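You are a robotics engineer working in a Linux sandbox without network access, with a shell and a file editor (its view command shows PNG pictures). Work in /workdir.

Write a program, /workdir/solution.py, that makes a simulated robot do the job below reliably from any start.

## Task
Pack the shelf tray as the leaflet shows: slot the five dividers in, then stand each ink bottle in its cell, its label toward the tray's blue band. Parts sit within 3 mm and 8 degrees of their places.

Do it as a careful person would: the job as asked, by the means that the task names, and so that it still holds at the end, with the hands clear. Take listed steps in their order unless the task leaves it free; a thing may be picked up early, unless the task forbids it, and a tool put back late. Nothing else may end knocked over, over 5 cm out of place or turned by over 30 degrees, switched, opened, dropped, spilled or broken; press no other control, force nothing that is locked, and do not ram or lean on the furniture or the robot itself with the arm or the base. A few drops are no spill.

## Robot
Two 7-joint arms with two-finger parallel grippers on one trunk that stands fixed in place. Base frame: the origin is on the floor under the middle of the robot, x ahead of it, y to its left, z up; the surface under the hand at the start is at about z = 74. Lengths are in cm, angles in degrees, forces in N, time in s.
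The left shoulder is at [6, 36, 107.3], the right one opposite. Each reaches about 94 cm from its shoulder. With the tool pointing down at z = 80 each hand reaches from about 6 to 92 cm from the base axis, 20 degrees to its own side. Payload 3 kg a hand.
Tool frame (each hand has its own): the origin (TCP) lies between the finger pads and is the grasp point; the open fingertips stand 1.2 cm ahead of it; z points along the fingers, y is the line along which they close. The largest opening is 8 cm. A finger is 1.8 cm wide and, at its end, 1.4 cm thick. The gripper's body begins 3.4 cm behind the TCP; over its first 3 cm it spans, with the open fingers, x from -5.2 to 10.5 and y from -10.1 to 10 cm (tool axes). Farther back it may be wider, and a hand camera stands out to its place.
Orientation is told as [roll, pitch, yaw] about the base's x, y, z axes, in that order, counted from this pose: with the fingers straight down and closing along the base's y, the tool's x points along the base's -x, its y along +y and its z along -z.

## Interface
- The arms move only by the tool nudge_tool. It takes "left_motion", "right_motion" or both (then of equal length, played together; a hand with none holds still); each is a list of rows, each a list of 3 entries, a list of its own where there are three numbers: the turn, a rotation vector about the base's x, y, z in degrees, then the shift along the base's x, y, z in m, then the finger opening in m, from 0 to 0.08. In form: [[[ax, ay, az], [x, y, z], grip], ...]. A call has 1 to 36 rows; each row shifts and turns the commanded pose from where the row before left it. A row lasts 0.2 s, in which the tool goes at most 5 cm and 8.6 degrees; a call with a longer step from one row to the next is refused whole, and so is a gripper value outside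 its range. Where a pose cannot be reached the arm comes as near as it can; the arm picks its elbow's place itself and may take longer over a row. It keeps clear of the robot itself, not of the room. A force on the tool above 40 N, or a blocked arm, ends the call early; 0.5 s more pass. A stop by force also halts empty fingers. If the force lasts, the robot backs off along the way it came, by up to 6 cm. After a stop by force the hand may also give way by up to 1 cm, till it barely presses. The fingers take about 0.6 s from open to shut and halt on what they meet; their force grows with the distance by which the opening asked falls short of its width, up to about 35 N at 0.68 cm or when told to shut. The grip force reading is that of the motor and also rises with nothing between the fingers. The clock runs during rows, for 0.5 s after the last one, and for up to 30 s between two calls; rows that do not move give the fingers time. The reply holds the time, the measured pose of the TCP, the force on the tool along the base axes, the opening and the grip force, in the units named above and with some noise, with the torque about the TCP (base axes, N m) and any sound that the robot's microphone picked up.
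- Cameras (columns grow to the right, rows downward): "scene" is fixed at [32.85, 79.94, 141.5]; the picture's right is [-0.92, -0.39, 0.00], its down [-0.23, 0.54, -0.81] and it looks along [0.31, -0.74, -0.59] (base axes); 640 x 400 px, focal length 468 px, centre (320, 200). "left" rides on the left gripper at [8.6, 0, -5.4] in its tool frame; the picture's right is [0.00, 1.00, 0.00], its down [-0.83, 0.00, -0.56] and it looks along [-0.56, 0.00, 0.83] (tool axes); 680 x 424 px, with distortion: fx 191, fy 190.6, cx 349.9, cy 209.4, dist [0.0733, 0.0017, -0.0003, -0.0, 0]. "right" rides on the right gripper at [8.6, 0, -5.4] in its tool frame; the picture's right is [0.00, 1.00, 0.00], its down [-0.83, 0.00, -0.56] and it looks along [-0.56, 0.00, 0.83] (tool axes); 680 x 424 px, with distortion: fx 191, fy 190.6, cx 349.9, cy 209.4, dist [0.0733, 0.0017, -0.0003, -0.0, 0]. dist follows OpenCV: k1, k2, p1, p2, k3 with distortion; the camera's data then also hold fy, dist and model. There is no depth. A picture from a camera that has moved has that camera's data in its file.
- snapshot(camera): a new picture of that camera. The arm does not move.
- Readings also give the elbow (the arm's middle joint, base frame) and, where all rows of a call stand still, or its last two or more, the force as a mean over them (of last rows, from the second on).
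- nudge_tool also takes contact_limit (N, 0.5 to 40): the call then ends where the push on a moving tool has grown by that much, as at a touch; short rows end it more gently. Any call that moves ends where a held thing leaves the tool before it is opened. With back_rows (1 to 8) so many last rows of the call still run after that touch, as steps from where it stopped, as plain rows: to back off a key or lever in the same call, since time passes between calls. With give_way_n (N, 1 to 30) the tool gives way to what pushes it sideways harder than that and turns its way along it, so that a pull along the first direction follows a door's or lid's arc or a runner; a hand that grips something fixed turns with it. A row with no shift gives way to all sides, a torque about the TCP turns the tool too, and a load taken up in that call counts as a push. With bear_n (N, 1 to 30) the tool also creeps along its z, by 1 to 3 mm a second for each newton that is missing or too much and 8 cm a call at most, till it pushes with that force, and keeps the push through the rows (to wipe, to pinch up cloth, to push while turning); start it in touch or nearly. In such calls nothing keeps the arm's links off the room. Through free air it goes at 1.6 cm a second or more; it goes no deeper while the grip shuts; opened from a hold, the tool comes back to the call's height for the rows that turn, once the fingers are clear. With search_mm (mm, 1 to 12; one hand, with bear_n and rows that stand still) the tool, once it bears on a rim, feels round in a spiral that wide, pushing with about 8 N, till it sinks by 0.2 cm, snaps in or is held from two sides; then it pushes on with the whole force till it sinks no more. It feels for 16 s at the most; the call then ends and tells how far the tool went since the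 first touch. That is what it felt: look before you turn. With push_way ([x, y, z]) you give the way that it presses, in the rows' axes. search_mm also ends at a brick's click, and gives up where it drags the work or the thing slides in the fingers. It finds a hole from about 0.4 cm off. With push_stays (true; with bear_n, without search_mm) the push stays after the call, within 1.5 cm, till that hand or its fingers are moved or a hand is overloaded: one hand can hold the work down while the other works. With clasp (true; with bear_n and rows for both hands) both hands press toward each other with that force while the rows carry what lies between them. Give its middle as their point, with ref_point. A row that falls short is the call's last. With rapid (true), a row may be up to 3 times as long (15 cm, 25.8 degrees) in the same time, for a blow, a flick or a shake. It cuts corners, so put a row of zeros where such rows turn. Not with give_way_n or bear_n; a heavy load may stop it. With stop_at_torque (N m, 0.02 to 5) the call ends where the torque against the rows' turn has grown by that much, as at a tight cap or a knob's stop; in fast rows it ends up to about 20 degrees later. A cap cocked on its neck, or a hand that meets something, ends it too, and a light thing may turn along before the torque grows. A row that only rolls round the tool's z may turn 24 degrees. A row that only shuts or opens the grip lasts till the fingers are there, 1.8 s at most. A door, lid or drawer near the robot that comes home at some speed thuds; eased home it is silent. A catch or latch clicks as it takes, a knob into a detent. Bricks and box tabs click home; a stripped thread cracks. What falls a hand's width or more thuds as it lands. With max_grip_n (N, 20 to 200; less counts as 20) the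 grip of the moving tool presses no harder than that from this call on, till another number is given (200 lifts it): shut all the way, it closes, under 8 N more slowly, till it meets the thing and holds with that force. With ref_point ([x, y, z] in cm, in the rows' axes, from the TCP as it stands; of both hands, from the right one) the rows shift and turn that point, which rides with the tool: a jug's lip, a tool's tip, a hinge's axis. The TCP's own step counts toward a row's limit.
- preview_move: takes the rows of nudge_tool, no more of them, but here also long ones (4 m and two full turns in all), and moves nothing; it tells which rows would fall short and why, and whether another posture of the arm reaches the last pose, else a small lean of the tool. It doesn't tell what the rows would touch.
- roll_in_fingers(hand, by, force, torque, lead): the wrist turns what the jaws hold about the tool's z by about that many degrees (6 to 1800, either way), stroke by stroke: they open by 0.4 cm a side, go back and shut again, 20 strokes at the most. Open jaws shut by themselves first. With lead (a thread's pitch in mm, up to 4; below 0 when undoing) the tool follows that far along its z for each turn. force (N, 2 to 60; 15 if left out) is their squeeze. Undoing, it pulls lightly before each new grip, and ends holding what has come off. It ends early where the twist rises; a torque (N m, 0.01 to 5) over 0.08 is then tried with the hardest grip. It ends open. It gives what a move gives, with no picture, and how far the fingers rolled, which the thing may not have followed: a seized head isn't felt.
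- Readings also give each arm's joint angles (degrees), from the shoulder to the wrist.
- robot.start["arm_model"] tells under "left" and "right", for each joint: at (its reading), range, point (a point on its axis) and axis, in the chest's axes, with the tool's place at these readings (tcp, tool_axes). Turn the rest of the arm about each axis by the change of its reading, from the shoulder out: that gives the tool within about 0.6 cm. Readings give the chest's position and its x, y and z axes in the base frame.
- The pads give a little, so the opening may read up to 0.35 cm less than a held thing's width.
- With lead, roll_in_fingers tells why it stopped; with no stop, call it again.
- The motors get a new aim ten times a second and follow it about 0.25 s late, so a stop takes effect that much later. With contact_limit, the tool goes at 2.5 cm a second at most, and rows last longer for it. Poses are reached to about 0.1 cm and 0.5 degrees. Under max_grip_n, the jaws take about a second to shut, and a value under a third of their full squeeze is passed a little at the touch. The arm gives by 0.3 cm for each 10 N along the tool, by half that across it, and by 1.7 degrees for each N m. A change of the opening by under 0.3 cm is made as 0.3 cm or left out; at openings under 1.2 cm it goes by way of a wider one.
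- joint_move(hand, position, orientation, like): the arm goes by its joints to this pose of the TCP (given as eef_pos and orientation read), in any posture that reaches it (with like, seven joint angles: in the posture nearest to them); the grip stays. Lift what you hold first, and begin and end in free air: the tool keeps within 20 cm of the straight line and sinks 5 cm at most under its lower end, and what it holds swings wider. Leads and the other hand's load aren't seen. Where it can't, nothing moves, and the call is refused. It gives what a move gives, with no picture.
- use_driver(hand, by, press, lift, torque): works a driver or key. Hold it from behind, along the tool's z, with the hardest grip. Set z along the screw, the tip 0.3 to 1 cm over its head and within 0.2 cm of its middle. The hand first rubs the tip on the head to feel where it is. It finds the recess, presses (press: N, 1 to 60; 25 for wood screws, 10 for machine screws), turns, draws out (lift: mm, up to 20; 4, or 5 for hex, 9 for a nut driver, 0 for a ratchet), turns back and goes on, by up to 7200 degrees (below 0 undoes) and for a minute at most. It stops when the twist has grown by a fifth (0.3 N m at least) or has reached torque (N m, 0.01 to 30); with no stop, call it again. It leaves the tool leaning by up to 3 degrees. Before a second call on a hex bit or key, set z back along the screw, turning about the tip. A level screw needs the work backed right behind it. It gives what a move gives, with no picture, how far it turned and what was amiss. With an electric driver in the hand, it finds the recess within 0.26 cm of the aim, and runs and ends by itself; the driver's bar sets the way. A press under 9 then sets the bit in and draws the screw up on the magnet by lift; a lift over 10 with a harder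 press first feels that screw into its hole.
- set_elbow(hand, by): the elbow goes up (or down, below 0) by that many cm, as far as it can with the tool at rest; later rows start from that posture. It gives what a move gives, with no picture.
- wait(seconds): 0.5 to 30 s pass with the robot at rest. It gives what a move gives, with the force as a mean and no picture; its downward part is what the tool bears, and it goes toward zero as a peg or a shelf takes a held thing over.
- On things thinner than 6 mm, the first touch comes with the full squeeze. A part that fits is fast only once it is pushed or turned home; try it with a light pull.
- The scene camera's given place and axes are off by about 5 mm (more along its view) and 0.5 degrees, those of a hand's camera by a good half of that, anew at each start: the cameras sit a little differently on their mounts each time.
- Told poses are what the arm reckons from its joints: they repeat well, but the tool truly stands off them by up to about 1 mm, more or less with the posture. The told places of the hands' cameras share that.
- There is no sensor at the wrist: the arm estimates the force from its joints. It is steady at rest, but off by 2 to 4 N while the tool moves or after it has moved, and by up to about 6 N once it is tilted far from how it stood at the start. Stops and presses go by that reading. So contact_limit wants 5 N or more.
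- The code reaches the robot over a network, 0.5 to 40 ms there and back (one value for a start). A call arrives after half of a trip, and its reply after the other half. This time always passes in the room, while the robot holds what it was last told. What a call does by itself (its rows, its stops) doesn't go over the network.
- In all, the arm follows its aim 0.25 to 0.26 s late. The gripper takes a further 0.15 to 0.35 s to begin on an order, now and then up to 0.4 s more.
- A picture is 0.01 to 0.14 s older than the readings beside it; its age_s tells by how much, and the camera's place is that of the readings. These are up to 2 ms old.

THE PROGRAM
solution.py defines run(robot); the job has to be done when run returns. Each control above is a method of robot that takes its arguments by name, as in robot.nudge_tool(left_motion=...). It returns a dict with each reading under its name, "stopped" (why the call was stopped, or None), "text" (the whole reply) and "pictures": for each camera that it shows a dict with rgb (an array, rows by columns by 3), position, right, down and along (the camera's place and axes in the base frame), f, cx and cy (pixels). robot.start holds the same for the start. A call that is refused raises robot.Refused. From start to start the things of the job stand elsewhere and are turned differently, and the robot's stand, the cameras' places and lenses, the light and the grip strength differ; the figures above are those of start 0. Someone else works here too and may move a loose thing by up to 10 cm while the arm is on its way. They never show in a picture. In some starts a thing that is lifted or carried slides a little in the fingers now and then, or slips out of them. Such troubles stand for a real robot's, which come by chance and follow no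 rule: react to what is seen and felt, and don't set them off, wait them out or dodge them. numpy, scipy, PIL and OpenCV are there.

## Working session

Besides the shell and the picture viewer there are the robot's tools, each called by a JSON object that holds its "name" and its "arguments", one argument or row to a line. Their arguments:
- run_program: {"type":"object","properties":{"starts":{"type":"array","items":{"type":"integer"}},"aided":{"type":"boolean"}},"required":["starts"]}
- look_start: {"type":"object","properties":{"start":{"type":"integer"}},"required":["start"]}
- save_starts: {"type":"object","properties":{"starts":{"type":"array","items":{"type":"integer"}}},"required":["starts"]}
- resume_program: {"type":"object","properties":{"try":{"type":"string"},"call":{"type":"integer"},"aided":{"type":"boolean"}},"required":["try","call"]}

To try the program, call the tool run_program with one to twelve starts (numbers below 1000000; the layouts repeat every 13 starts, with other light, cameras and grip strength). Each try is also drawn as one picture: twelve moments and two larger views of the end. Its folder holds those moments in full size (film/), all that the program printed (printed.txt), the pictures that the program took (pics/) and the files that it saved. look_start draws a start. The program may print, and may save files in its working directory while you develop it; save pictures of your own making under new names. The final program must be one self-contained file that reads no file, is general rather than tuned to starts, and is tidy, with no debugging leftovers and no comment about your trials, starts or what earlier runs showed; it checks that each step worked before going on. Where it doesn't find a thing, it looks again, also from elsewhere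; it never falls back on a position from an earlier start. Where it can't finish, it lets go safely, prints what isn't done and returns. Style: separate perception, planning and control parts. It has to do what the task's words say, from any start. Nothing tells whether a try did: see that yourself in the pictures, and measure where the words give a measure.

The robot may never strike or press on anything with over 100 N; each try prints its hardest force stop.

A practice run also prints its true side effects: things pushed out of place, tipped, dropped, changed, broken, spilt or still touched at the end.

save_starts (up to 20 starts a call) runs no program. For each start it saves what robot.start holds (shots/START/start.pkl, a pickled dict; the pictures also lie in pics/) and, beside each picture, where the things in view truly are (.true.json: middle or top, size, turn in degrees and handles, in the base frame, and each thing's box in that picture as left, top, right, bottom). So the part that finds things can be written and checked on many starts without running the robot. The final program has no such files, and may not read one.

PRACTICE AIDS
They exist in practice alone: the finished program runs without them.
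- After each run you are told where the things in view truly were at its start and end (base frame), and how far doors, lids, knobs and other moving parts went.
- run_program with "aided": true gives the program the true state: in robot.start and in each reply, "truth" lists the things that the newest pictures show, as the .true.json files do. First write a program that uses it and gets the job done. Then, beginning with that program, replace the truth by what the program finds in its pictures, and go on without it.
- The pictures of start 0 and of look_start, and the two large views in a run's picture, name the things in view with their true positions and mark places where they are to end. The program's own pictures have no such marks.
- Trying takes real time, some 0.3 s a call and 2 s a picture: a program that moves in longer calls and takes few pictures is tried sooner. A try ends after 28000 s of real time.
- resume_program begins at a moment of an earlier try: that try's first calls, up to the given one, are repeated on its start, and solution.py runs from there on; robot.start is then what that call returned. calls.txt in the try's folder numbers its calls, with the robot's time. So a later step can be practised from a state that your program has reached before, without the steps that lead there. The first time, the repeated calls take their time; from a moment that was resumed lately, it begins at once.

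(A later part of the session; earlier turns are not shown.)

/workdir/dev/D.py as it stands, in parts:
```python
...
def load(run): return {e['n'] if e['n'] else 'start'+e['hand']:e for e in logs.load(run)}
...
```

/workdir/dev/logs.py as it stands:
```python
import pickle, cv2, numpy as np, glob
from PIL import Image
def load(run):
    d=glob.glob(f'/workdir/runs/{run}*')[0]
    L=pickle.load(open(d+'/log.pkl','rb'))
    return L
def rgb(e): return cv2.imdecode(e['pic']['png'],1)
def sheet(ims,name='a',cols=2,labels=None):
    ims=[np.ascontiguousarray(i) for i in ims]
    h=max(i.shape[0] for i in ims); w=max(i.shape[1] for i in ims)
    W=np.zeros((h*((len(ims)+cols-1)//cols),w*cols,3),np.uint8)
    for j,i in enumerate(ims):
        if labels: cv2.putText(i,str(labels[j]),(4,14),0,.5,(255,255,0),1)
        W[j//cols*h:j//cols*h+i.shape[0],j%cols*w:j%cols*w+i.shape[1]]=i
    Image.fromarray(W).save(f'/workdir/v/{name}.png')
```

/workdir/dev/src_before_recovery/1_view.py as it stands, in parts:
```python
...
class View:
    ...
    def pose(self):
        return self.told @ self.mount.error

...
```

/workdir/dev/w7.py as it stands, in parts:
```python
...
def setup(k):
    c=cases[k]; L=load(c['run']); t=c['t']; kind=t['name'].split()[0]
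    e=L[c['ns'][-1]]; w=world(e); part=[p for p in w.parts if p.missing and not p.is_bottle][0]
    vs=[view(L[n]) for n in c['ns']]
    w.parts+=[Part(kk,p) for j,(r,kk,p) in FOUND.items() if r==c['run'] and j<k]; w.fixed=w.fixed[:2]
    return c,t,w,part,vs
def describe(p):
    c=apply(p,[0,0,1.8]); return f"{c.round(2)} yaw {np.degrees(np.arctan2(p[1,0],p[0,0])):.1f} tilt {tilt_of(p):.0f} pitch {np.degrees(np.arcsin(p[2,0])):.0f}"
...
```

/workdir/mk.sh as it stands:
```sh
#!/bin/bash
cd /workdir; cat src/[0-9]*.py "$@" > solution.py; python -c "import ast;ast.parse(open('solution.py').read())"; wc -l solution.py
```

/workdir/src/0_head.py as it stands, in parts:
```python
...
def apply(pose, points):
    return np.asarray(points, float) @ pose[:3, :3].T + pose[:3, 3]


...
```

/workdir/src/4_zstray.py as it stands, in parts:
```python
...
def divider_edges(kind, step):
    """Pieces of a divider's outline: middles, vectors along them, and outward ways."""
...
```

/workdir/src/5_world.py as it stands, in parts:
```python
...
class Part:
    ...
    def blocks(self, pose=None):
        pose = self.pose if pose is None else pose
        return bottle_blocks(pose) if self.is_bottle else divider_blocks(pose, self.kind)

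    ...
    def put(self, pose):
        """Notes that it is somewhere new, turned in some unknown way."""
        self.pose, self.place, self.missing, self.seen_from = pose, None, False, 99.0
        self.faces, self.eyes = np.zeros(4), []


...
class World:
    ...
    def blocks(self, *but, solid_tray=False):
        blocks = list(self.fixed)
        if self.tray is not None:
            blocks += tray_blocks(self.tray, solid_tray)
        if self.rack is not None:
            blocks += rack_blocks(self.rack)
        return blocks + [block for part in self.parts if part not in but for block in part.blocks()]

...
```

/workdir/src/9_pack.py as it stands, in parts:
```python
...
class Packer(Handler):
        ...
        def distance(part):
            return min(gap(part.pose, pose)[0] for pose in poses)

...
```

```bash
cd /workdir; cat src/9_pack.py
```

```text
# ======================================================================================
# The job: picking and placing
# ======================================================================================

HEADROOM = 1.8      # under a carried part: more than it can slide down in the fingers
OVER_RIM = TRAY_HEIGHT - TRAY_FLOOR + HEADROOM
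STEPS_PER_PLACE = 8
MOST_FAILURES = 4
MOST_SETBACKS = 30


class Handler(Scout):
    """Picks parts up and puts them down, and checks each of these steps."""

    def hover_over(self, part, move, opening):
        """Takes a hand above a part and looks whether it is still there. Returns the move's start as it is now."""
        arm, expected = self.use(move.hand), part.pose
        arm.grip = opening
        part.failures += 1
        self.fly(arm, raised(move.start @ move.grasp, HOVER))
        there = self.world.refit(part, self.look())
        part.missing = not there
        shift, angle = gap(part.pose, expected)
        if not there or shift > 0.8 or angle > 7:
            raise Setback(f"the {part.name} is not where it was")
        part.missing = True
        return part.pose @ inverse(expected) @ move.start

    def take(self, part, move):
        """Closes the fingers on a part, after a look from above it, and checks that they hold it."""
        start = self.hover_over(part, move, openings(part, move.grasp)[0])
        arm, grasp, edgewise = self.arm, start @ move.grasp, by_edges(part, move.grasp)
        arm.glide([raised(grasp, 5), raised(grasp, 2.4)])
        if edgewise:
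            arm.feel_down(3.1, press=0.08)
        else:
            arm.glide(grasp, step=0.5, touch=10)
        if arm.pose[2, 3] > grasp[2, 3] + 0.25:
            raise Setback(f"the hand met something on its way to the {part.name}")
        arm.set_fingers(0)
        if part.is_bottle:
            arm.hold = self.hold_of_bottle(part)
        elif edgewise:
            arm.hold = Hold(inverse(arm.pose) @ start) if 2.6 < arm.opening < DIVIDER_HEIGHT + 0.2 else None
        elif self.world.is_ready(part):
            arm.hold = DividerHold(arm.picture(), part.kind, inverse(move.grasp)) if 0.1 < arm.opening < 2 * CARD else None
        else:
            arm.hold = Hold(inverse(move.grasp)) if 0.1 < arm.opening < 2.0 else None
        if arm.hold is None:
            raise Setback(f"the fingers did not get the {part.name}")
        arm.part = part
        part.held, part.place, part.missing = True, None, False

    def hold_of_bottle(self, part):
        """How a bottle sits in the fingers that have just shut on its cap; None if it doesn't."""
        view, before = self.arm.picture(), part.pose
        if abs(self.arm.opening - 2 * CAP_RADIUS + 0.1) > 0.3 or not self.world.refit(part, view):
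            return None
        part.pose = part.pose @ frame(yaw=0.6 * np.clip(turn_of(inverse(part.pose) @ before)[2], -3, 3))
        return BottleHold(view, part.kind, part.pose, part.is_labelled)

    def carry(self, goal, side=None):
        """Carries the held part to a pose, no higher than need be; by way of a pose beside it if that is lower."""
        arm = self.arm
        points = np.vstack([hand_points(arm.opening), arm.part.surface(arm.hold.pose)])
        blocks = self.obstacles(arm, arm.part)
        relief = Relief(blocks, HEADROOM, 1.5, HEADROOM)
        ways = [[goal]]
        if side is not None:
            sweep = np.array([between(side, goal, share) for share in np.linspace(0, 1, 7)]) @ inverse(arm.hold.pose)
            if reaches(arm.hand, sweep).all() and all(clearance(apply(pose, points), blocks) > 0.3 for pose in sweep):
                ways.append([side, goal])
        options = []
        for way in ways:
            tools = [pose @ inverse(arm.hold.pose) for pose in way]
            found = route(arm.hand, arm.aim, tools[0], points, relief, 1.2, 0.5)
            if found:
                cost = found[1] + 3 * (found[0][-1, 2, 3] - tools[0][2, 3]) + 8 * (len(way) - 1)
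                options.append((cost, legs(arm.aim, found[0], tools[0]) + tools[1:]))
        if not options:
            raise NoPath(f"there is no path for the {arm.part.name}")
        arm.glide(*min(options, key=lambda option: option[0])[1])

    def check_hold(self):
        """Looks whether the held part has slid in the fingers; if it seems so, once more from a little higher."""
        arm = self.arm
        before, view = arm.hold.pose, self.look()
        shown = arm.hold.measure([view])
        shift, angle = gap(before, arm.hold.pose)
        if not shown or shift > 0.15 or angle > 1.5:
            arm.hold.pose = before
            arm.glide(raised(arm.aim, 1.5))
            arm.hold.measure([view, self.look()])

    def line_up(self, goal, height):
        """Brings the held part, as it now sits in the fingers, straight above its goal."""
        arm = self.arm
        tool = goal @ inverse(arm.hold.pose)
        room = clearance(apply(tool, hand_points(arm.opening)), self.world.blocks(arm.part))
        if not reaches(arm.hand, tool, -0.7) or room < -0.1:
            raise Setback(f"the {arm.part.name} has slid too far in the fingers")
        above = raised(tool, height)
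        arm.glide(raised(above, max(0.0, arm.aim[2, 3] - above[2, 3])), above, step=1.5)

    def lower(self, goal):
        """Lowers the held part gently, a little harder once it is well in. Returns how far short it stopped."""
        arm = self.arm
        tool = goal @ inverse(arm.hold.pose)
        if arm.glide(tool, step=0.5, touch=8) and 0.2 < arm.pose[2, 3] - tool[2, 3] < 2.8:
            arm.glide(tool, step=0.5, touch=14)
        return arm.pose[2, 3] - tool[2, 3]

    def let_go(self):
        """Opens the fingers and lifts the hand away; from a packed divider also a little aside, for a look at it."""
        arm = self.arm
        part, hold, arm.part, arm.hold = arm.part, arm.hold, None, None
        if part:
            part.held = False
        arm.set_fingers(openings(part, inverse(hold.pose))[1] if part else max(arm.grip, arm.opening + 1.5))
        up = raised(arm.aim, HOVER)
        asides = [up @ frame(y=side) for side in (3.5, -3.5) if part and not part.is_bottle and not part.is_loose]
        arm.glide([raised(arm.aim, 5), next((pose for pose in asides if reaches(arm.hand, pose)), up)])

    def pack(self, place):
        """Puts the held part into its place in the tray."""
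        world, arm, part = self.world, self.arm, self.arm.part
        over = raised(world.tray @ place, OVER_RIM)
        self.carry(over, over @ frame(y=7.0 * np.sign(place[1, 3])) if part.is_bottle else None)
        for offset in ((0, 0), (0, 0), (0.2, 0.2), (-0.2, -0.2), (0.2, -0.2), (-0.2, 0.2)):
            self.check_hold()
            if world.tray_missing:
                raise Setback("the tray is not where it was")
            goal = world.tray @ place @ frame(*offset)
            self.line_up(goal, OVER_RIM)
            try:
                if self.lower(goal) < (HEADROOM if part.is_bottle else 0.6):
                    break
            except Slipped as slip:
                print(f"Setback: {slip} just over its place.")
                break
            arm.glide(raised(arm.aim, max(0.0, over[2, 3] - part.pose[2, 3])), step=1.5)
        else:
            raise Setback(f"the {part.name} did not go in")
        part.place, part.pose, part.failures = place, world.tray @ place, 0
        self.let_go()
        if world.sits(part, self.look()) <= 0:
            self.inspect([part])

    def stand(self, goal):
        """Sets the held part down on the table. A divider is to be looked for again after that."""
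        arm, part = self.arm, self.arm.part
        self.carry(raised(goal, HEADROOM))
        self.check_hold()
        self.line_up(raised(goal, 1), HEADROOM - 1)
        if not part.is_bottle:
            arm.feel_down(HEADROOM + 1.5, press=0.05)
        elif self.lower(goal) > HEADROOM:
            raise Setback(f"the {part.name} could not be set down")
        part.pose, part.eyes, part.failures = goal, [], 0
        self.let_go()
        part.missing = not (part.is_bottle and self.world.refit(part, self.look()))

    def set_aside(self):
        """Puts what the hand holds on the open table."""
        world, arm, part = self.world, self.arm, self.arm.part
        if world.tray_missing:
            arm.glide(raised(arm.aim, max(0.0, TABLE_Z + BOTTLE_HEIGHT + HEADROOM - part.pose[2, 3])))
            self.refind_tray([arm.picture()])
        blocks, grasp = world.blocks(part), inverse(arm.hold.pose)
        roll = min(ROLLS, key=lambda roll: (resting(roll) @ grasp)[2, 2])
        points = hand_points(openings(part, grasp)[1])
        for goal in sorted(stands(part, blocks, 8, 6.0, roll), key=lambda goal: np.dot(gap(goal, part.pose), (1, 0.1))):
            if reaches(arm.hand, goal @ grasp) and clearance(apply(raised(goal @ grasp, 1), points), blocks) > 0.5:
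                with contextlib.suppress(NoPath):
                    return self.stand(goal)
        raise Setback(f"there is no place to put the {part.name} down")

    def hand_over(self, move):
        """Passes the held divider to the other hand, in the air."""
        giver, taker, part = self.arm, self.arms[move.hand], self.arm.part
        self.carry(move.start)
        tool = part.pose @ move.grasp
        taker.grip = 4.0
        self.fly(taker, way_out(taker.hand, tool)[1])
        try:
            taker.glide(way_out(taker.hand, tool)[0], step=2.0)
            if taker.glide(tool, step=0.5, touch=8):
                raise Setback(f"the hand met something on its way to the {part.name}")
            taker.set_fingers(0)
            if not 0.1 < taker.opening < 1.5:
                raise Setback(f"the {taker.hand} hand did not get the {part.name}")
            giver.part, giver.hold, taker.part, taker.hold = None, None, part, Hold(inverse(move.grasp))
            self.arm = taker
        finally:
            empty = self.other(self.arm)
            empty.set_fingers(4.8)
            empty.glide(*way_out(empty.hand, empty.aim), step=2.0)
            self.use(self.arm.hand)

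    def drag(self, part, move):
        """Presses the shut fingers on a lying divider and drags it over the table."""
        start = self.hover_over(part, move, 0.0)
        arm = self.arm
        arm.glide(raised(start @ move.grasp, 1.0))
        if not arm.feel_down(2.2, press=0.25):
            raise Setback(f"the fingers did not meet the {part.name}")
        arm.glide(move.goal @ inverse(move.start) @ arm.aim, step=0.5, touch=20)
        arm.glide(raised(arm.aim, HOVER))
        part.pose = move.goal

    def inspect(self, parts):
        """Looks from further sides until each of some packed parts has been seen in its place or found amiss."""
        world = self.world
        votes = dict.fromkeys(parts, 0)
        middle = np.mean([part.pose[:3, 3] for part in parts], axis=0) + [0, 0, 4]
        for view in self.views_round(middle, 3, (20, 24), floor=13):
            for part in parts:
                votes[part] += world.sits(part, view)
            if min(votes.values()) > 0 and not world.tray_missing:
                return
        if world.tray_missing:
            raise Setback("the tray is not where it was")
        for part in parts:
            if votes[part] < 0:
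                part.place, part.missing = None, True
                print(f"The {part.name} does not sit in its place.")

    def slide_tray(self, move):
        """Takes the tray by a wall and slides it a little over the table."""
        arm, world = self.use(move.hand), self.world
        arm.grip = 2.0
        self.fly(arm, raised(move.start @ move.grasp, HOVER))
        self.look()
        if world.tray_missing or gap(world.tray, move.start)[0] > 0.8:
            raise Setback("the tray is not where it was")
        arm.glide(raised(world.tray @ move.grasp, 2))
        if arm.glide(world.tray @ move.grasp, step=0.5, touch=10):
            raise Setback("the hand met something on its way to the tray")
        arm.set_fingers(0)
        grasp = inverse(world.tray) @ arm.aim
        arm.glide(raised(move.goal @ grasp, 0.05), step=0.5, touch=15)
        slid = arm.pose @ inverse(grasp)
        world.move_tray(frame(*slid[:2, 3], TABLE_Z, yaw_of(slid)))
        self.let_go()
        self.look()


class Packer(Handler):
    """Fills the tray's places in the leaflet's order, and gets over setbacks."""

    def __init__(self, robot):
        super().__init__(robot)
        self.setbacks = 0

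    def choose(self, kind, place):
        """The part to go into a place, its move, and the pose in the tray that the move ends in, if it does."""
        world = self.world
        places = [place] if kind in COLOURS else [place, place @ frame(yaw=180)]
        goals = [world.tray @ pose for pose in places]
        options = []
        for part in world.at_hand(kind):
            blocks, doubt = world.blocks(part), 2.0 * part.failures
            known = part.is_labelled or not part.is_bottle
            move = best_move(part, [part.pose], goals, blocks, self.hand_costs()) if known else None
            if move:
                options.append((move.cost + doubt, part, move, inverse(world.tray) @ move.goal))
            if move is None or (part.is_bottle and move.cost > 6):
                move = staging_move(part, goals if known else [], blocks, self.hand_costs())
                if move:
                    options.append((move.cost + doubt + (3 if known else 8), part, move, None))
        return min(options, key=lambda option: option[0])[1:] if options else None

    def move_away(self, bottles):
        """Stands the first of some bottles that can be moved on a free spot; tells whether there was one."""
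        for part in bottles:
            move = staging_move(part, [], self.world.blocks(part), self.hand_costs())
            if move:
                self.take(part, move)
                self.stand(move.goal)
                return True
        return False

    def neighbours(self, poses, but):
        """The bottles that stand next to some poses, loose and near ones first."""
        def distance(part):
            return min(gap(part.pose, pose)[0] for pose in poses)

        near = [part for part in self.world.parts if part.is_bottle and part not in but and not part.missing
                and distance(part) < 13]
        return sorted(near, key=lambda part: distance(part) + 6 * (not part.is_loose))

    def make_room(self, kind, place):
        """Moves the tray or a bottle that stands in the way of filling a place."""
        world, parts = self.world, self.world.at_hand(kind)
        move = None if kind in COLOURS else tray_shift(world, self.hand_costs(), lambda tray: within_reach(tray @ place))
        if move:
            self.slide_tray(move)
        elif not self.move_away(self.neighbours([world.tray @ place] + [part.pose for part in parts], parts)):
            raise GiveUp(f"no {kind} part can be brought to its place")

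    def pick_up_divider(self, part):
        """Stands a fallen divider on the table; from one hand to the other if it can't be taken by its top edge."""
        blocks = self.world.blocks(part)
        for roll in ROLLS:
            move = staging_move(part, [], blocks, self.hand_costs(), roll)
            if move:
                square = gap(move.start, part.pose)[1] < 12
                self.take(part, move)
                passing = roll and square and hand_over_move(part, move.hand, inverse(self.arm.hold.pose), blocks)
                if not passing:
                    return self.stand(move.goal)
                self.hand_over(passing)
                return self.set_aside()
        move = drag_move(part, blocks, self.hand_costs())
        if move:
            return self.drag(part, move)
        part.failures += 1
        if not self.move_away(self.neighbours([frame(*part.middle)], [])):
            raise Setback(f"the fingers can't get at the {part.name}")

    def pick_up_bottle(self, part):
        """Stands a fallen bottle on the table, after making room for the fingers if there is none."""
        world = self.world
        if self.move_away([part]):
            return
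        part.failures += 1
        cap = apply(part.pose, [0, 0, BOTTLE_HEIGHT - 0.5])
        move = part.pose[2, 3] < TABLE_Z + 2.6 and tray_shift(
            world, self.hand_costs(), lambda tray: tray_blocks(tray, True)[0].distance(cap) > 4.5)
        if move:
            self.slide_tray(move)
        elif not self.move_away(self.neighbours([frame(*cap)], [part])):
            raise Setback(f"the fingers can't get at the {part.name}")

    def advance(self, kind, place):
        """Takes one step toward filling a place."""
        world = self.world
        if not self.refind_tray():
            raise Setback("the tray was not found again")
        for part in world.parts:
            if part.is_loose and part.failures < MOST_FAILURES:
                if part.missing:
                    self.locate(part)
                if part.is_loose and not world.is_ready(part):
                    return self.pick_up_bottle(part) if part.is_bottle else self.pick_up_divider(part)
        if world.packed_at(place):
            return None
        if not world.at_hand(kind):
            self.look_everywhere()
            if not world.at_hand(kind):
                raise GiveUp(f"no {kind} part is in sight")
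        for part in world.at_hand(kind):
            if part.is_bottle:
                self.read_label(part)
        choice = self.choose(kind, place)
        if choice is None:
            return self.make_room(kind, place)
        part, move, ending = choice
        self.take(part, move)
        return self.stand(move.goal) if ending is None else self.pack(ending)

    def empty_hand(self, slipped):
        """Leaves the working hand empty and clear of the things on the table."""
        arm = self.arm
        for _ in range(3):
            if arm.part and not slipped:
                try:
                    self.set_aside()
                except Setback as setback:
                    print(f"Setback: {setback}.")
                    slipped = isinstance(setback, Slipped)
        if arm.part:
            if not slipped:
                with contextlib.suppress(Setback):
                    arm.glide(raised(arm.aim, TABLE_Z - arm.part.pose[2, 3]), step=0.5, touch=8)
            arm.part.put(frame(*arm.part.middle[:2], TABLE_Z, yaw_of(arm.part.pose)))
            arm.part.missing = True
        if arm.part or arm.pose[2, 3] < TABLE_Z + BOTTLE_HEIGHT + 3:
            self.let_go()

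    def attempt(self, step, *arguments):
        """Runs a step. After a setback it frees the hand, lets things come to rest and looks again."""
        try:
            step(*arguments)
        except Setback as setback:
            print(f"Setback: {setback}.")
            self.setbacks += 1
            with contextlib.suppress(Setback):
                self.empty_hand(isinstance(setback, Slipped))
            self.robot.wait(seconds=1.5)
            self.look()

    def fill(self, kind, place):
        try:
            for _ in range(STEPS_PER_PLACE):
                if not self.world.packed_at(place) and self.setbacks < MOST_SETBACKS:
                    self.attempt(self.advance, kind, place)
        except GiveUp as reason:
            print(f"Going on without one place: {reason}.")

    def fill_all(self, places):
        """Fills places, looks the result over and mends what is amiss; tells whether all are filled."""
        for _ in range(3):
            for kind, place in places:
                self.fill(kind, place)
            parts = [part for part in (self.world.packed_at(place) for _, place in places) if part]
            if parts:
                self.attempt(self.inspect, parts)
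            if all(self.world.packed_at(place) for _, place in places):
                return True
        return False

    def work(self):
        self.survey()
        for places in (DIVIDER_PLACES[:1], DIVIDER_PLACES, BOTTLE_PLACES):
            if not self.fill_all(places):
                return

    def finish(self):
        for hand in sorted(HANDS, key=lambda hand: hand != self.arm.hand):
            with contextlib.suppress(Setback):
                self.fly(self.arms[hand], HOME[hand], floor=13)
        left = [f"the {kind} {'bottle' if kind in COLOURS else 'divider'} at {place[:2, 3].tolist()} in the tray"
                for kind, place in DIVIDER_PLACES + BOTTLE_PLACES if not self.world.packed_at(place)]
        print("Not done: " + "; ".join(left) if left else "The tray is packed.")


def run(robot):
    packer = Packer(robot)
    try:
        packer.work()
    except (GiveUp, Setback) as reason:
        print(f"Stopping: {reason}.")
    packer.finish()
```

```bash
cd /workdir; cat dev/tail.py dev/drop.py dev/w8.py dev/ed.py dev/score.py dev/pl.sh dev/ev.py
```

```text
# ---------------------------------------------------------------- development only
import pickle, time, traceback
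_run = run
LOG = []
CUR = {}
def _stack(): return '>'.join(f.name for f in traceback.extract_stack()[:-2] if f.name not in ('work', 'fill_all', 'fill', 'attempt', 'advance', 'go_to_see', 'views_round') and any(f.name in vars(c) for c in (Packer, Handler, Scout)))
def _state():
    p = CUR.get('p')
    if p is None: return None
    w = p.world
    return dict(tray=w.tray, rack=w.rack, fixed=[(b.pose, b.half) for b in w.fixed], tray_missing=w.tray_missing, parts=[dict(copy.deepcopy(vars(x))) for x in w.parts],
                mounts={h: a.mount.error.copy() for h, a in p.arms.items()}, hand=p.arm.hand, hold=None if p.arm.hold is None else p.arm.hold.pose)
class Proxy:
    def __init__(s, r): s.r = r; s.start = r.start; s.Refused = r.Refused; s.n = 0; s.clock = 0; s.truth = {}
    def __getattr__(s, name):
        def call(**kw):
            st = _stack()
            if s.n >= MAX_CALLS or CUR['p'].setbacks > MAX_SETBACKS: raise RuntimeError('dev cutoff')
            if HOOK: kw = HOOK(s, name, kw, st) or kw
            r = getattr(s.r, name)(**kw); s.n += 1
            e = dict(kind=name, tag=st, n=s.n, truth=r.get('truth'), state=_state())
            if name == 'snapshot':
                h = kw['camera']; p = dict(r['pictures'][h]); p['png'] = cv2.imencode('.png', p.pop('rgb'))[1]
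                e.update(kind='snap', hand=h, pic=p, opening=CUR['p'].arms[h].opening, pose=CUR['p'].arms[h].pose)
                print(f"{s.n:4d} {s.clock:6.1f} snap {h[0]} {st}")
            else:
                e.update(rep={k: v for k, v in r.items() if k not in ('pictures', 'truth')}, args=kw); s.clock = r.get('clock', s.clock)
                for h in HANDS:
                    if h + '_motion' in kw or kw.get('hand') == h:
                        print(f"{s.n:4d} {s.clock:6.1f} {name[:5]} {h[0]} {st} n{len(kw.get(h + '_motion', []))} p{r[h + '_eef_pos']} o{r[h + '_orientation']} F{r[h + '_wrist_force']} g{r[h + '_opening']} j{[round(q) for q in r[h + '_joint angles'][:3]]} {(r['stopped'] or '')[:70]}")
            LOG.append(e)
            return r
        return call
HOOK = None
MAX_CALLS, MAX_SETBACKS = 480, 6
_init = Packer.__init__
def _i(self, robot): CUR['p'] = self; _init(self, robot)
Packer.__init__ = _i
def run(robot):
    t0 = time.process_time()
    for h in HANDS:
        if h not in robot.start.get('pictures', {}): continue
        p = dict(robot.start['pictures'][h]); p['png'] = cv2.imencode('.png', p.pop('rgb'))[1]
        LOG.append(dict(kind='snap', tag='start', n=0, hand=h, pic=p, opening=8, truth=robot.start.get('truth'), state=None, pose=None))
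    try: _run(Proxy(robot))
    except Exception: print('CRASH', traceback.format_exc())
    finally:
        LOG.append(dict(kind='end', tag='end', n=-1, truth=None, state=_state()))
        pickle.dump(LOG, open('log.pkl', 'wb'))
    print('cpu %.0f' % (time.process_time() - t0)); print(' ' * 3000)


# ---------------------------------------------------------------- development only: collect dropped dividers
import random
def HOOK(proxy, name, kw, stack):
    if name == 'nudge_tool' and stack.endswith('carry') and CUR.get('drop') is not None:
        key = [k for k in kw if k.endswith('_motion')][0]
        rows = kw[key]; k = int(CUR['drop'] * len(rows)); CUR['drop'] = None
        print('DROP at row', k, 'of', len(rows))
        CUR['dropped'] = True
        rows = [[r[0], r[1], 0.016 if i >= k else r[2]] for i, r in enumerate(rows[:k + 4])]
        return dict(kw, **{key: rows})
def work(self):
    self.survey()
    w = self.world
    rng = random.Random(int(abs(self.robot.start['pictures']['left']['cx']) * 1e4) + int(w.tray[0, 3] * 100))
    for kind, place in DIVIDER_PLACES:
        choice = self.choose(kind, place)
        if choice is None or choice[2] is None: continue
        part, move, ending = choice
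        try:
            self.take(part, move)
            CUR['drop'] = rng.uniform(0.0, 0.92) if (kind == 'short' or rng.random() < 0.55) else None
            CUR['dropped'] = False
            if CUR['drop'] is None:
                self.pack(ending); continue
            self.carry(raised(w.tray @ ending, OVER_RIM))
        except Setback as s:
            print('Setback', s)
        arm = self.arm
        if not arm.part: continue
        arm.aim = arm.pose
        spot = np.append(part.pose[:2, 3], TABLE_Z + 2)
        self.let_go(); part.missing = True
        r = self.robot.wait(seconds=1.0)
        ts = self.robot.snapshot(camera=arm.hand)['truth']
        known = [p.pose[:3, 3] + [0, 0, 1.8] for p in w.parts if not p.is_bottle and p is not part] + CUR.setdefault('gone', [])
        ts = [t for t in ts if t['name'] == kind + ' divider' and all(np.linalg.norm(k - t['centre']) > 0.7 for k in known)]
        if ts:
            spot[:2] = ts[0]['centre'][:2]; CUR['gone'].append(np.array(ts[0]['centre']))
            print('FELL', ts[0], 'rack', apply(inverse(w.rack), ts[0]['centre']).round(1), 'tray', apply(inverse(w.tray), ts[0]['centre']).round(1))
        else: print('FELL unseen')
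        for v in self.views_round(spot, 4, (18, 22), floor=11): pass
        w.parts.remove(part)
        if ts: w.fixed.append(Block(frame(*ts[0]['centre'], ts[0]['yaw']), (divider_half(kind), 1.8, (ts[0]['foot_top_z'][1] - ts[0]['foot_top_z'][0]) / 2)))
Packer.work = work
from w7 import *
P={**pickle.load(open('poses_a.pkl','rb')),**pickle.load(open('poses_b.pkl','rb'))}
def rpy(t): return Rotation.from_matrix(t[:3,:3]@TOOL_DOWN).as_euler('xyz',degrees=True).round(0)
for k in (eval(sys.argv[1]) if len(sys.argv)>1 else range(len(cases))):
    if k in (0,27): continue
    c,t,w,part,vs=setup(k); part.put(P[k]); t0=time.time()
    if w.is_ready(part): continue
    b=w.blocks(part); move=None
    for roll in ROLLS:
        move=staging_move(part,[],b,{'left':0,'right':0.6},roll)
        if move: break
    print(k,part.kind,describe(part.pose),'->',end=' ')
    if not move: m=drag_move(part,b,{'left':0,'right':0.6}); print('DRAG',m and (m.hand,apply(inverse(w.rack),apply(m.goal,[0,0,1.8])),m.cost),'rack',apply(inverse(w.rack),part.middle),f'{time.time()-t0:.0f}s'); continue
    tool=move.start@move.grasp; t1=time.time()
    print(roll,move.hand[0],f'cost {move.cost:.1f} righted {gap(move.start,part.pose)[1]:.0f} x {move.grasp[0,3]:.1f} tool',rpy(tool),f'room {clearance(apply(tool,hand_points(openings(part,move.grasp)[0])),b):.2f} {t1-t0:.0f}s',end=' ')
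    if roll:
        h=hand_over_move(part,move.hand,move.grasp,b)
        print('| HO',None if h is None else (h.start[:3,3].round(0),rpy(h.start@move.grasp),rpy(h.start@h.grasp),h.grasp[0,3].round(1),rpy(h.grasp)),f'{time.time()-t1:.0f}s',end='')
    print(flush=True)
def sub(p,old,new,n=1):
    p='/workdir/src/'+p; s=open(p).read(); assert old in s,(p,old); open(p,'w').write(s.replace(old,new,n))
def cut(p,a,b):
    """removes and returns the text from a up to b"""
    p='/workdir/src/'+p; s=open(p).read(); i=s.index(a); j=s.index(b,i) if b else len(s); open(p,'w').write(s[:i]+s[j:]); return s[i:j]
def swap(p,a,b,new):
    p='/workdir/src/'+p; s=open(p).read(); i=s.index(a); j=s.index(b,i) if b else len(s); open(p,'w').write(s[:i]+new+s[j:])
"""score.py RUNPREFIX : deviations at the end of aided runs (from the logged truth)"""
import sys,glob,os; sys.path.insert(0,'/workdir/dev')
import pickle, numpy as np
COL=("red","orange","green","blue","purple")
def score(things):
    tray=[t for t in things if t['name']=='shelf tray']
    if not tray: return 'no tray in view'
    tray=tray[0]; a=np.radians(tray['yaw']); R=np.array([[np.cos(a),np.sin(a)],[-np.sin(a),np.cos(a)]])
    bad=[];worst=0;wa=0;cells=set()
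    for t in things:
        p=R@(np.array(t['centre'][:2])-tray['centre'][:2]); dy=t['yaw']-tray['yaw']; n=t['name']
        if 'bottle' in n:
            g=(-10+5*COL.index(n.split()[0]),2.5*np.sign(p[1])); ang=abs((dy+180)%360-180); z=78.3
        elif n=='long divider': g=(0,0); ang=abs((dy+90)%180-90); z=76.2
        elif n=='short divider': g=(min((-7.5,-2.5,2.5,7.5),key=lambda x:abs(x-p[0])),0); ang=abs(dy%180-90); z=76.2
        else: continue
        d=np.linalg.norm([*(p-g),t['centre'][2]-z]); cells.add(g); worst=max(worst,d); wa=max(wa,ang)
        if d>0.3 or ang>8 or t.get('tilt',0)>3: bad.append((n,p.round(2).tolist(),t['centre'][2],ang,t.get('tilt')))
    return f"{len(cells)}/15 worst {worst:.2f} cm {wa:.0f} deg {'BAD '+str(bad) if bad else 'ok'}"
if __name__=='__main__':
  for d in sorted(glob.glob(f'/workdir/runs/{sys.argv[1]}*')):
    print('==',os.path.basename(d),end=' ')
    if os.path.exists(d+'/log.pkl'):
        L=[e for e in pickle.load(open(d+'/log.pkl','rb')) if e['truth']]
        if L:
            e=max(L[-8:],key=lambda e:(sum('holder' not in t['name'] for t in e['truth']),e['n']))
            print(score(e['truth']),'calls',L[-1]['n'],end='')
    print()
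    import re
    for l in open(d+'/printed.txt'):
        if l.strip() and not re.match(r' *\d+ +[\d.]+ ',l): print('    ',l.rstrip()[:200])
#!/bin/bash
# run from to
awk -v a=$2 -v b=$3 '{ if ($1 ~ /^[0-9]+$/) n=$1; if (n>=a && n<=b) print }' /workdir/runs/$1*/printed.txt | grep -v '^ *$' | sed -e 's/work>//; s/fill>advance>//; s/nudge/n/; s/views_round>//; s/go_to_see>//; s/fill>//; s/, /,/g; s/stopped in row/row/' | cut -c1-170
import sys; sys.path.insert(0,'/workdir/dev')
import logs, numpy as np
L=logs.load(sys.argv[1]); lo,hi=(int(sys.argv[2]),int(sys.argv[3])) if len(sys.argv)>3 else (0,10**6)
last={}
if len(sys.argv)>4: print([e for e in L if e['truth']][5]['truth'][0])
known=[]
for e in L:
    if not e['truth']: continue
    for t in e['truth']:
        c=np.array(t['centre']); 
        same=[k for k in known if k[0]==t['name'] and np.linalg.norm(k[1]-c)<0.35 and abs((k[2]-t['yaw']+180)%360-180)<3]
        if not same:
            known.append((t['name'],c,t['yaw']))
            if lo<=e['n']<=hi and e['n']>30: print(e['n'],e['kind'][:4],e['tag'].replace('work>','').replace('fill>advance>',''),t['name'],t['centre'],t['yaw'])
```

```bash
cd /workdir; cat dev/w7.py; cat src/4_zstray.py
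```

```text
from D import *
import time
cases=pickle.load(open('cases.pkl','rb'))
FOUND=pickle.load(open('found.pkl','rb'))
def setup(k):
    c=cases[k]; L=load(c['run']); t=c['t']; kind=t['name'].split()[0]
    e=L[c['ns'][-1]]; w=world(e); part=[p for p in w.parts if p.missing and not p.is_bottle][0]
    vs=[view(L[n]) for n in c['ns']]
    w.parts+=[Part(kk,p) for j,(r,kk,p) in FOUND.items() if r==c['run'] and j<k]; w.fixed=w.fixed[:2]
    return c,t,w,part,vs
def describe(p):
    c=apply(p,[0,0,1.8]); return f"{c.round(2)} yaw {np.degrees(np.arctan2(p[1,0],p[0,0])):.1f} tilt {tilt_of(p):.0f} pitch {np.degrees(np.arcsin(p[2,0])):.0f}"
if __name__=='__main__':
  out={}
  for k in (eval(sys.argv[1]) if len(sys.argv)>1 else range(len(cases))):
    c,t,w,part,vs=setup(k); t0=time.time()
    part.pose=frame(*part.pose[:2,3],74,yaw_of(part.pose))
    ok=w.find_divider(part,w.clues(part,vs),np.append(part.pose[:2,3],76.5))
    err=(np.array(t['centre'])-part.middle)@part.pose[:3,:3]
    print(k,part.kind,ok,'ready' if w.is_ready(part) else '     ','packed' if part.place is not None else '',f"{time.time()-t0:.0f}s err",err,describe(part.pose),'|',t['yaw'],t['tilt'],flush=True)
    out[k]=part.pose
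  pickle.dump(out,open(f'poses_{sys.argv[2]}.pkl','wb'))


# ======================================================================================
# Perception: a part that has fallen, in whatever pose
# ======================================================================================

def depth_map(view, blocks):
    """For each pixel, how far away the nearest block or the table is."""
    height, width = view.rgb.shape[:2]
    pixels = grid(np.arange(0.5, height, 2), np.arange(0.5, width, 2))[:, ::-1]
    rays = view.rays(pixels)
    depth = (view.eye[2] - TABLE_Z) / np.maximum(-rays[:, 2], 0.05)
    for block in blocks:
        corners = view.project(apply(block.pose, grid(*[(-half, 0, half) for half in block.half])))
        near = ((pixels > corners.min(0) - 6) & (pixels < corners.max(0) + 6)).all(1)
        share = block.entry(view.eye, view.eye + depth[near, None] * rays[near])
        depth[near] *= np.clip(share, 0.01, 1)
    return cv2.resize(depth.reshape(height // 2, -1).astype(np.float32), (width, height), interpolation=cv2.INTER_NEAREST)


def widened(mask, size):
    return cv2.dilate(mask.astype(np.float32), np.ones((size, size)))


def bottle_maps(view, colour, taken):
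    """From -1 to 1, how well each pixel fits a bottle's glass, its glass or label, and its cap."""
    coloured = likeness(view.rgb, colour)
    dark = ramp(view.rgb.max(-1), 0.6, 0.4) * ramp(np.ptp(view.rgb, axis=-1), 0.16, 0.1) * (1 - coloured)
    pale = ramp(view.rgb.min(-1), 0.3, 0.5) * ramp(hue_of(view.rgb)[1], 0.3, 0.2)
    body = 2 * coloured * (1 - 0.5 * taken) - 1
    return [body, body + pale, 2 * dark - 1]


def divider_maps(view, taken, fluted, creases):
    """How well each pixel fits a divider's face and its fluted edge, and the doubled direction of its outline."""
    brown = brownness(view.rgb)
    light = cv2.GaussianBlur(np.log(view.rgb + 0.08), (0, 0), 0.7)
    dx, dy = (cv2.Sobel(light, cv2.CV_32F, *order) / 8 for order in ((1, 0), (0, 1)))
    cos, sin = (dx * dx - dy * dy).mean(-1), (2 * dx * dy).mean(-1)
    strength = np.sqrt(np.hypot(cos, sin))
    sharp = cv2.morphologyEx(strength, cv2.MORPH_TOPHAT, np.ones((7, 7)))
    outline = ramp(sharp, 0.008, 0.04) * (1 - 0.8 * creases) * widened(brown, 3) / (strength ** 2 + 1e-9)
    face = brown * (1 - taken * (1 - 0.5 * creases)) - (1 - brown) - brown * ramp(sharp, 0.02, 0.06)
    xx, xy, yy = (cv2.Sobel(light.mean(-1), cv2.CV_32F, *order) / 4 for order in ((2, 0), (1, 1), (0, 2)))
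    chequer = cv2.GaussianBlur(np.abs(np.abs(xx + yy) - np.hypot(xx - yy, 2 * xy)), (0, 0), 0.8)
    flutes = 1.5 * ramp(chequer, 0.02, 0.07) * widened(brown, 3) * (1 - fluted) - 0.5
    return [face, flutes, cos * outline, sin * outline]


class Clues:
    """What one picture tells of a stray part, once the known things in it are accounted for."""

    def __init__(self, view, kind, screens, lookalikes, cut_edges=()):
        self.view = view
        self.depth = depth_map(view, [*view.fingers, *screens])

        def shown(blocks):
            depth = depth_map(view, blocks)
            return widened((depth < depth_map(view, []) - 0.01) & (depth < self.depth + 0.1), 5)

        if kind in COLOURS:
            maps = bottle_maps(view, kind, shown(lookalikes))
        else:
            bends = np.abs(cv2.Laplacian(1 / self.depth[::2, ::2], cv2.CV_32F)) * self.depth[::2, ::2]
            creases = cv2.resize(np.float32(bends > 0.004), self.depth.shape[::-1])
            maps = divider_maps(view, shown(lookalikes), shown(cut_edges), creases)
        maps = np.dstack(maps).astype(np.float32)
        self.maps = {blur: cv2.GaussianBlur(maps, (0, 0), blur) for blur in (0.7, 1.5, 3.0)}

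    def read(self, points, blur=1.5):
        """The maps' values at points, 0 where these are hidden; and their pixels."""
        pixels = self.view.project(points)
        in_front = np.linalg.norm(points - self.view.eye, axis=-1) < self.view.sample(pixels, self.depth) + 0.5
        return self.view.sample(pixels, self.maps[blur]) * (self.view.inside(pixels) & in_front)[..., None], pixels


def stray_places(clues, count=3):
    """Points over the table at which the pictures agree on a colour that nothing known explains."""
    axes = MAP_X[::4], MAP_Y[::4], TABLE_Z + np.arange(0.3, 11)
    points = grid(*axes)
    votes = np.array([clue.read(points)[0][:, 0] for clue in clues])
    score = np.maximum(votes, 0).sum(0) + 0.6 * np.minimum(votes, 0).sum(0)
    score = ndimage.uniform_filter(np.maximum(score, -0.3).reshape([len(axis) for axis in axes]), 3)
    peaks = np.flatnonzero((score == ndimage.maximum_filter(score, 7)) & (score > 0.2))
    return points[peaks[np.argsort(-score.ravel()[peaks])[:count]]]


def climb(merit, places, rotations, sizes):
    """A random search from many poses for the few with the most merit; sizes scales its steps along and about their axes."""
    rng = np.random.default_rng(0)

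    def scores(blur):
        return np.concatenate([merit(places[k:k + 2000], rotations[k:k + 2000], blur) for k in range(0, len(places), 2000)])

    score = scores(3.0)
    for keep, scale, blur in ((150, 1.2, 3.0), (110, 1.0, 3.0), (80, 0.7, 3.0), (60, 0.5, 3.0), (50, 0.4, 1.5), (40, 0.3, 1.5),
                              (24, 0.2, 1.5), (12, 0.2, 1.5), (12, 0.12, 0.7), (8, 0.1, 0.7), (8, 0.06, 0.7)):
        best = np.argsort(-score)[:keep]
        steps = rng.normal(size=(keep, 40, 6)) * scale * sizes * (rng.random((keep, 40, 6)) < 0.5) * (np.arange(40) > 0)[:, None]
        places = (places[best, None] + steps[..., :3] @ rotations[best].transpose(0, 2, 1)).reshape(-1, 3)
        rotations = np.repeat(rotations[best], 40, 0) @ turn(steps[..., 3:].reshape(-1, 3))
        score = scores(blur)
        best = score.reshape(keep, 40).argmax(1) + 40 * np.arange(keep)
        places, rotations, score = places[best], rotations[best], score[best]
    return [(rigid(places[k], rotations[k]), score[k]) for k in np.argsort(-score)]


def bottle_skin():
    """Patches of a bottle's surface: middles, outward vectors as long as their areas, and which map they show in."""
    rows = []
    for yaw in range(0, 360, 90):
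        face = frame(yaw=yaw)
        for x, z in grid((-1.65, -0.55, 0.55, 1.65), (0.6, 1.6, 2.7, 3.9, 5.1)):
            rows.append((*apply(face, (x, -BOTTLE_HALF + 0.1, z)), *-1.25 * face[:3, 1], LABEL_LOW < z < LABEL_HIGH))
        rows += [(*apply(face, (x, 1.7, SHOULDER_HEIGHT)), 0, 0, 1.5, 0) for x in (0, 1.6)]
        rows += [(*apply(face, (0.4, 0.4, BOTTLE_HEIGHT)), 0, 0, 1.5, 0)]
        rows += [(*apply(face, (x, y, 0)), 0, 0, -2.2, 0) for x, y in ((0, 1.5), (1.5, 1.5))]
    for yaw, z in grid(range(0, 360, 30), (6.3, 7.3)):
        out = frame(yaw=yaw)[:3, 0]
        rows.append((*CAP_RADIUS * 0.95 * out[:2], z, *1.2 * out, 2))
    rows = np.array(rows, float)
    return rows[:, :3], rows[:, 3:6], rows[:, 6].astype(int)


def stray_bottles(clues, middle, blocks, count=4000):
    """Rough poses of a bottle whose body lies near a point, with their merits; the likeliest first."""
    points, outs, maps = bottle_skin()
    body = bottle_blocks(frame(z=0.15))[0]
    body.half = tuple(np.array(body.half) - 0.3)
    centre = np.array([0, 0, SHOULDER_HEIGHT / 2])
    space = middle + grid(*[np.arange(-20, 21) * 0.45] * 3)
    room = np.min([space[:, 2] - TABLE_Z] + [block.distance(space) for block in blocks if block.distance(middle) < 9], 0)

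    def merit(places, rotations, blur):
        placed = places[:, None] + (points - centre) @ rotations.transpose(0, 2, 1)
        solid = np.concatenate([placed, (placed[:, ::3] + places[:, None]) / 2], 1)
        free = ndimage.map_coordinates(room.reshape(41, 41, 41), np.moveaxis(solid - middle, -1, 0) / 0.45 + 20,
                                       order=1, mode="nearest")
        total = -3 * np.maximum(0.1 - free, 0).sum(1) - 5 * np.maximum(free.min(1) - 0.4, 0)
        for clue in clues:
            eye = ((clue.view.eye - places)[:, None] @ rotations) + centre
            rays = eye - points
            area = np.maximum((rays * outs).sum(-1) / np.linalg.norm(rays, axis=-1), 0) * (body.entry(eye, points) >= 1)
            total += (area * clue.read(placed, blur)[0][:, np.arange(len(points)), maps]).sum(1)
        return total

    rng = np.random.default_rng(0)
    places, rotations = middle + rng.normal(size=(count, 3)) * 1.2, Rotation.random(count, rng).as_matrix()
    found = climb(merit, places, rotations, np.array([0.8, 0.8, 0.8, 22, 22, 22]))
    return [(pose @ frame(*-centre), score) for pose, score in found]


def settled(pose):
    """A bottle's pose, made quite upright if it nearly is, and then put on the level that it is nearest to."""
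    if pose[2, 2] < 0.995:
        return pose
    levels = TABLE_Z + np.array([0, TRAY_FLOOR, RACK_THICKNESS, TRAY_HEIGHT])
    level = levels[np.abs(levels - pose[2, 3]).argmin()]
    return frame(*apply(pose, [0, 0, 4])[:2], level if abs(level - pose[2, 3]) < 0.3 else pose[2, 3], yaw_of(pose))


def divider_edges(kind, step):
    """Pieces of a divider's outline: middles, vectors along them, and outward ways."""
    ear, body, middle = divider_half(kind), divider_half(kind) - EAR_LENGTH, DIVIDER_HEIGHT - EAR_HEIGHT
    side = np.array([(body, 0), (body, middle), (ear, middle), (ear, DIVIDER_HEIGHT)])
    corners = np.vstack([side, side[::-1] * [-1, 1], side[:1]])
    lines = list(zip(corners, corners[1:]))
    slots, low, high = (SLOTS_X, middle, DIVIDER_HEIGHT - 0.4) if kind == "long" else ((0,), 0.4, middle)
    for x in slots:
        lines += [((x - 0.18, low), (x - 0.18, high)), ((x + 0.18, high), (x + 0.18, low))]
    rows = []
    for a, b in np.insert(lines, 1, 0, axis=2):
        count = int(np.ceil(np.linalg.norm(b - a) / step))
        out = np.cross([0, 1, 0], b - a) / np.linalg.norm(b - a)
        rows += [(a + (b - a) * (k + 0.5) / count, (b - a) / count, out) for k in range(count)]
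    return np.array(rows).transpose(1, 0, 2)


class DividerSearch:
    """Looks for the pose in which a divider's face, outline and flutes fit some pictures best."""
    CENTRE = np.array([0, 0, DIVIDER_HEIGHT / 2])

    def __init__(self, clues, kind):
        self.clues, self.half = clues, divider_half(kind)
        edges, self.alongs, self.outs = divider_edges(kind, self.half / 5.5)
        face = np.vstack([grid(np.linspace(1.6 - self.half, self.half - 1.6, 8), (0,), (0.45, 1.35)),
                          grid(np.linspace(0.6 - self.half, self.half - 0.6, 8), (0,), (2.25, 3.15))])
        self.edges, self.face = edges - self.CENTRE, face - self.CENTRE

    def merit(self, places, rotations, blur):
        to_base, across = rotations.transpose(0, 2, 1), rotations[:, None, :, 1]
        rim, inner = places[:, None] + self.edges @ to_base, places[:, None] + self.face @ to_base
        fluted, lengths = np.abs(self.outs[:, 2]) > 0.9, np.linalg.norm(self.alongs, axis=1)
        total = -30 * np.maximum(TABLE_Z - rim[..., 2].min(1), 0)
        for clue in self.clues:
            rays = (clue.view.eye - places)[:, None] @ rotations - self.edges
            rays /= np.linalg.norm(rays, axis=-1, keepdims=True)
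            side, cut = np.sign(rays[..., 1:2]) * CARD / 2, (rays * self.outs).sum(-1)
            values = clue.read(inner + side[:, :1] * across, blur)[0]
            total += values[..., 0].mean(1) * np.abs(rays[..., 1]).mean(1) * self.half * DIVIDER_HEIGHT
            outline = rim + side * np.where(cut > 0, -1, 1)[..., None] * across
            values, pixels = clue.read(outline, blur)
            u, v = np.moveaxis(clue.view.project(outline + 0.1 * self.alongs @ to_base) - pixels, -1, 0)
            fit = -(values[..., 2] * (u * u - v * v) + values[..., 3] * 2 * u * v) / (u * u + v * v + 1e-9)
            total += (fit * np.sqrt(lengths ** 2 - (rays * self.alongs).sum(-1) ** 2)).sum(1) * (1 + 0.4 * blur)
            flutes = clue.read(rim[:, fluted], blur)[0][..., 1]
            total += 2 * (flutes * (np.maximum(cut, 0) * lengths)[:, fluted]).sum(1)
        return total

    def _best(self, places, rotations, sizes):
        """The best pose, and its merit for each picture and each cm of half the divider's length."""
        pose, merit = climb(self.merit, places, rotations, np.array(sizes))[0]
        return pose @ frame(*-self.CENTRE), merit / len(self.clues) / self.half

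    def anywhere(self, middle, hints, heights, count=30000):
        """Tries poses that rest on heights(x, y) round a point, and some hinted ones slid along themselves."""
        rng = np.random.default_rng(0)

        def scatter(*sizes):
            return rng.normal(size=count) * rng.choice(sizes, count)

        angles = [rng.choice([-90, 0, 90], count) + scatter(2, 25), scatter(1, 90 / self.half),
                  rng.choice([yaw_of(hint) for hint in hints], count) + scatter(1, 10, 180)]
        rotations = Rotation.from_euler("xyz", np.column_stack(angles), degrees=True).as_matrix()
        places = middle + rng.normal(size=(count, 3)) * rng.choice([1.5, 4], count)[:, None]
        places += rotations[..., 0] * scatter(self.half / 3)[:, None]
        rim = places[:, None] + self.edges @ rotations.transpose(0, 2, 1)
        places[:, 2] += (heights(rim[..., 0], rim[..., 1]) - rim[..., 2]).max(1) + CARD / 2
        places[:, 2] -= EAR_HEIGHT * (rng.random(count) < 0.3)
        hinted = np.array([hint @ frame(x, 0, self.CENTRE[2]) for hint in hints
                           for x in np.arange(-self.half, self.half, 0.15)])
        return self._best(np.vstack([places, hinted[:, :3, 3]]), np.vstack([rotations, hinted[:, :3, :3]]),
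                          (self.half / 4, 0.6, 0.6, 16, 50 / self.half, 50 / self.half))

    def seated(self, pose, seat):
        """The pose in a seat, slid along and either way round, that is all but the same as a pose; else None."""
        offset = inverse(seat) @ pose
        seated = seat @ frame(apply(offset, self.CENTRE)[0], yaw=180 * (offset[0, 0] < 0))
        outline = self.edges + self.CENTRE
        return seated if np.linalg.norm(apply(pose, outline) - apply(seated, outline), axis=1).max() < 0.45 else None

    def upright(self, pose, freedom):
        """Slides an upright divider along itself; as far as freedom, from 0 to 1, allows, also sideways."""
        tries = np.array([pose @ frame(x, 0, self.CENTRE[2]) for x in np.linspace(-0.8, 0.8, 150)])
        return self._best(tries[:, :3, 3], tries[:, :3, :3], (0.4, 0.2 * freedom, 0, 0, 0, 15 / self.half * freedom))[0]
```

```bash
cd /workdir; ./mk.sh; cd dev; cat D.py; cat > w9.py <<'E'
from w7 import *
P={**pickle.load(open('poses_a.pkl','rb')),**pickle.load(open('poses_b.pkl','rb'))}
k=3
c,t,w,part,vs=setup(k); part.put(P[k]); b=w.blocks(part)
print(describe(part.pose), t)
outline=divider_edges(part.kind,0.8)[0]
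for i,bl in enumerate(b):
    d=bl.distance(apply(part.pose,outline)).min()
    if d<8: print(i,bl.pose[:3,3].round(1),np.round(bl.half,1),round(d,2))
import matplotlib
E
python w9.py
```

```text
2574 solution.py
import glob,sys,pickle,os
sys.path.insert(0,'/workdir/dev')
exec(''.join(open(f).read() for f in sorted(glob.glob('/workdir/src/[0-9]*.py'))))
import logs
np.set_printoptions(suppress=True,linewidth=200,precision=2)
def load(run): return {e['n'] if e['n'] else 'start'+e['hand']:e for e in logs.load(run)}
def view(e,L=None):
    m=Mount()
    if e['state']: m.error=e['state']['mounts'][e['hand']]
    if L is not None: m.error=L[-1]['state']['mounts'][e['hand']]
    return View(dict(e['pic'],rgb=logs.rgb(e)),m,e['opening'])
def world(e):
    s=e['state']; w=World(); w.tray=s['tray']; w.rack=s['rack']; w.fixed=[Block(p,h) for p,h in s['fixed']]
    w.parts=[Part(**{k:copy.deepcopy(v) for k,v in p.items() if k in Part.__dataclass_fields__}) for p in s['parts']]; return w
def tframe(t): return frame(t['centre'][0],t['centre'][1],t['foot_top_z'][0],t['yaw'])
def tget(e,n): return [t for t in e['truth'] or [] if n in t['name']]
def show(v): return np.clip(v.rgb*170,0,255).astype(np.uint8)
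def xyy(p): return np.array([*p[:3,3],yaw_of(p)])
def crop(v,center,half_cm,marks=None,pose=None,out=340,pts=None):
    c=v.project(np.array(center)[None])[0]; r=half_cm*v.focal[0]/np.linalg.norm(v.eye-center)*1.15; k=out/2/r
    A=np.array([[k,0,out/2-k*c[0]],[0,k,out/2-k*c[1]]]); im=cv2.warpAffine(show(v),A,(out,out),flags=cv2.INTER_CUBIC)
    def dot(p,col):
        for q in p: cv2.circle(im,tuple(((q*k+A[:,2])*16).astype(int)),24,col,-1,cv2.LINE_AA,4)
    if marks is not None: dot(marks.pixels,(255,255,0)); dot(v.project(apply(pose,marks.points)),(0,255,255))
    if pts is not None: dot(v.project(pts),(255,255,255))
    return im
def short(t): return t.replace('work>','').replace('fill>advance>','').replace('views_round>','').replace('go_to_see>','')
[73.14 16.96 74.07] yaw 15.3 tilt 90 pitch -0 {'name': 'short divider', 'centre': [73.1, 17.1, 74.1], 'size': [11.4, 0.3, 3.6], 'yaw': 15.0, 'tilt': 90, 'foot_top_z': [74.0, 74.3]}
2 [59.4  4.2 74.2] [12.6  5.2  0.2] 4.5
4 [57.8 16.6 76. ] [0.2 5.2 2. ] 5.15
5 [64.4  4.8 76. ] [12.6  0.2  2. ] 4.5
7 [72.3 34.7 74.4] [13.5  8.5  0.4] 1.62
16 [72.9 24.7 75.7] [4.1 0.5 0.9] 5.05
17 [72.5 26.  75.7] [4.1 0.5 0.9] 6.44
22 [75.9  9.6 76.9] [2.2 2.2 2.9] 3.72
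23 [75.9  9.6 80.8] [1.4 1.4 1. ] 7.36
40 [58.6 11.7 76.2] [4.8 0.2 1.8] 4.99
41 [58.6 11.7 77.1] [5.7 0.2 0.9] 4.61
42 [58.9  8.7 78.1] [4.8 0.2 1.8] 6.8
43 [58.9  8.7 79. ] [5.7 0.2 0.9] 6.97Traceback (most recent call last):
  File "/workdir/dev/w9.py", line 10, in <module>
    import matplotlib
ModuleNotFoundError: No module named 'matplotlib'
```

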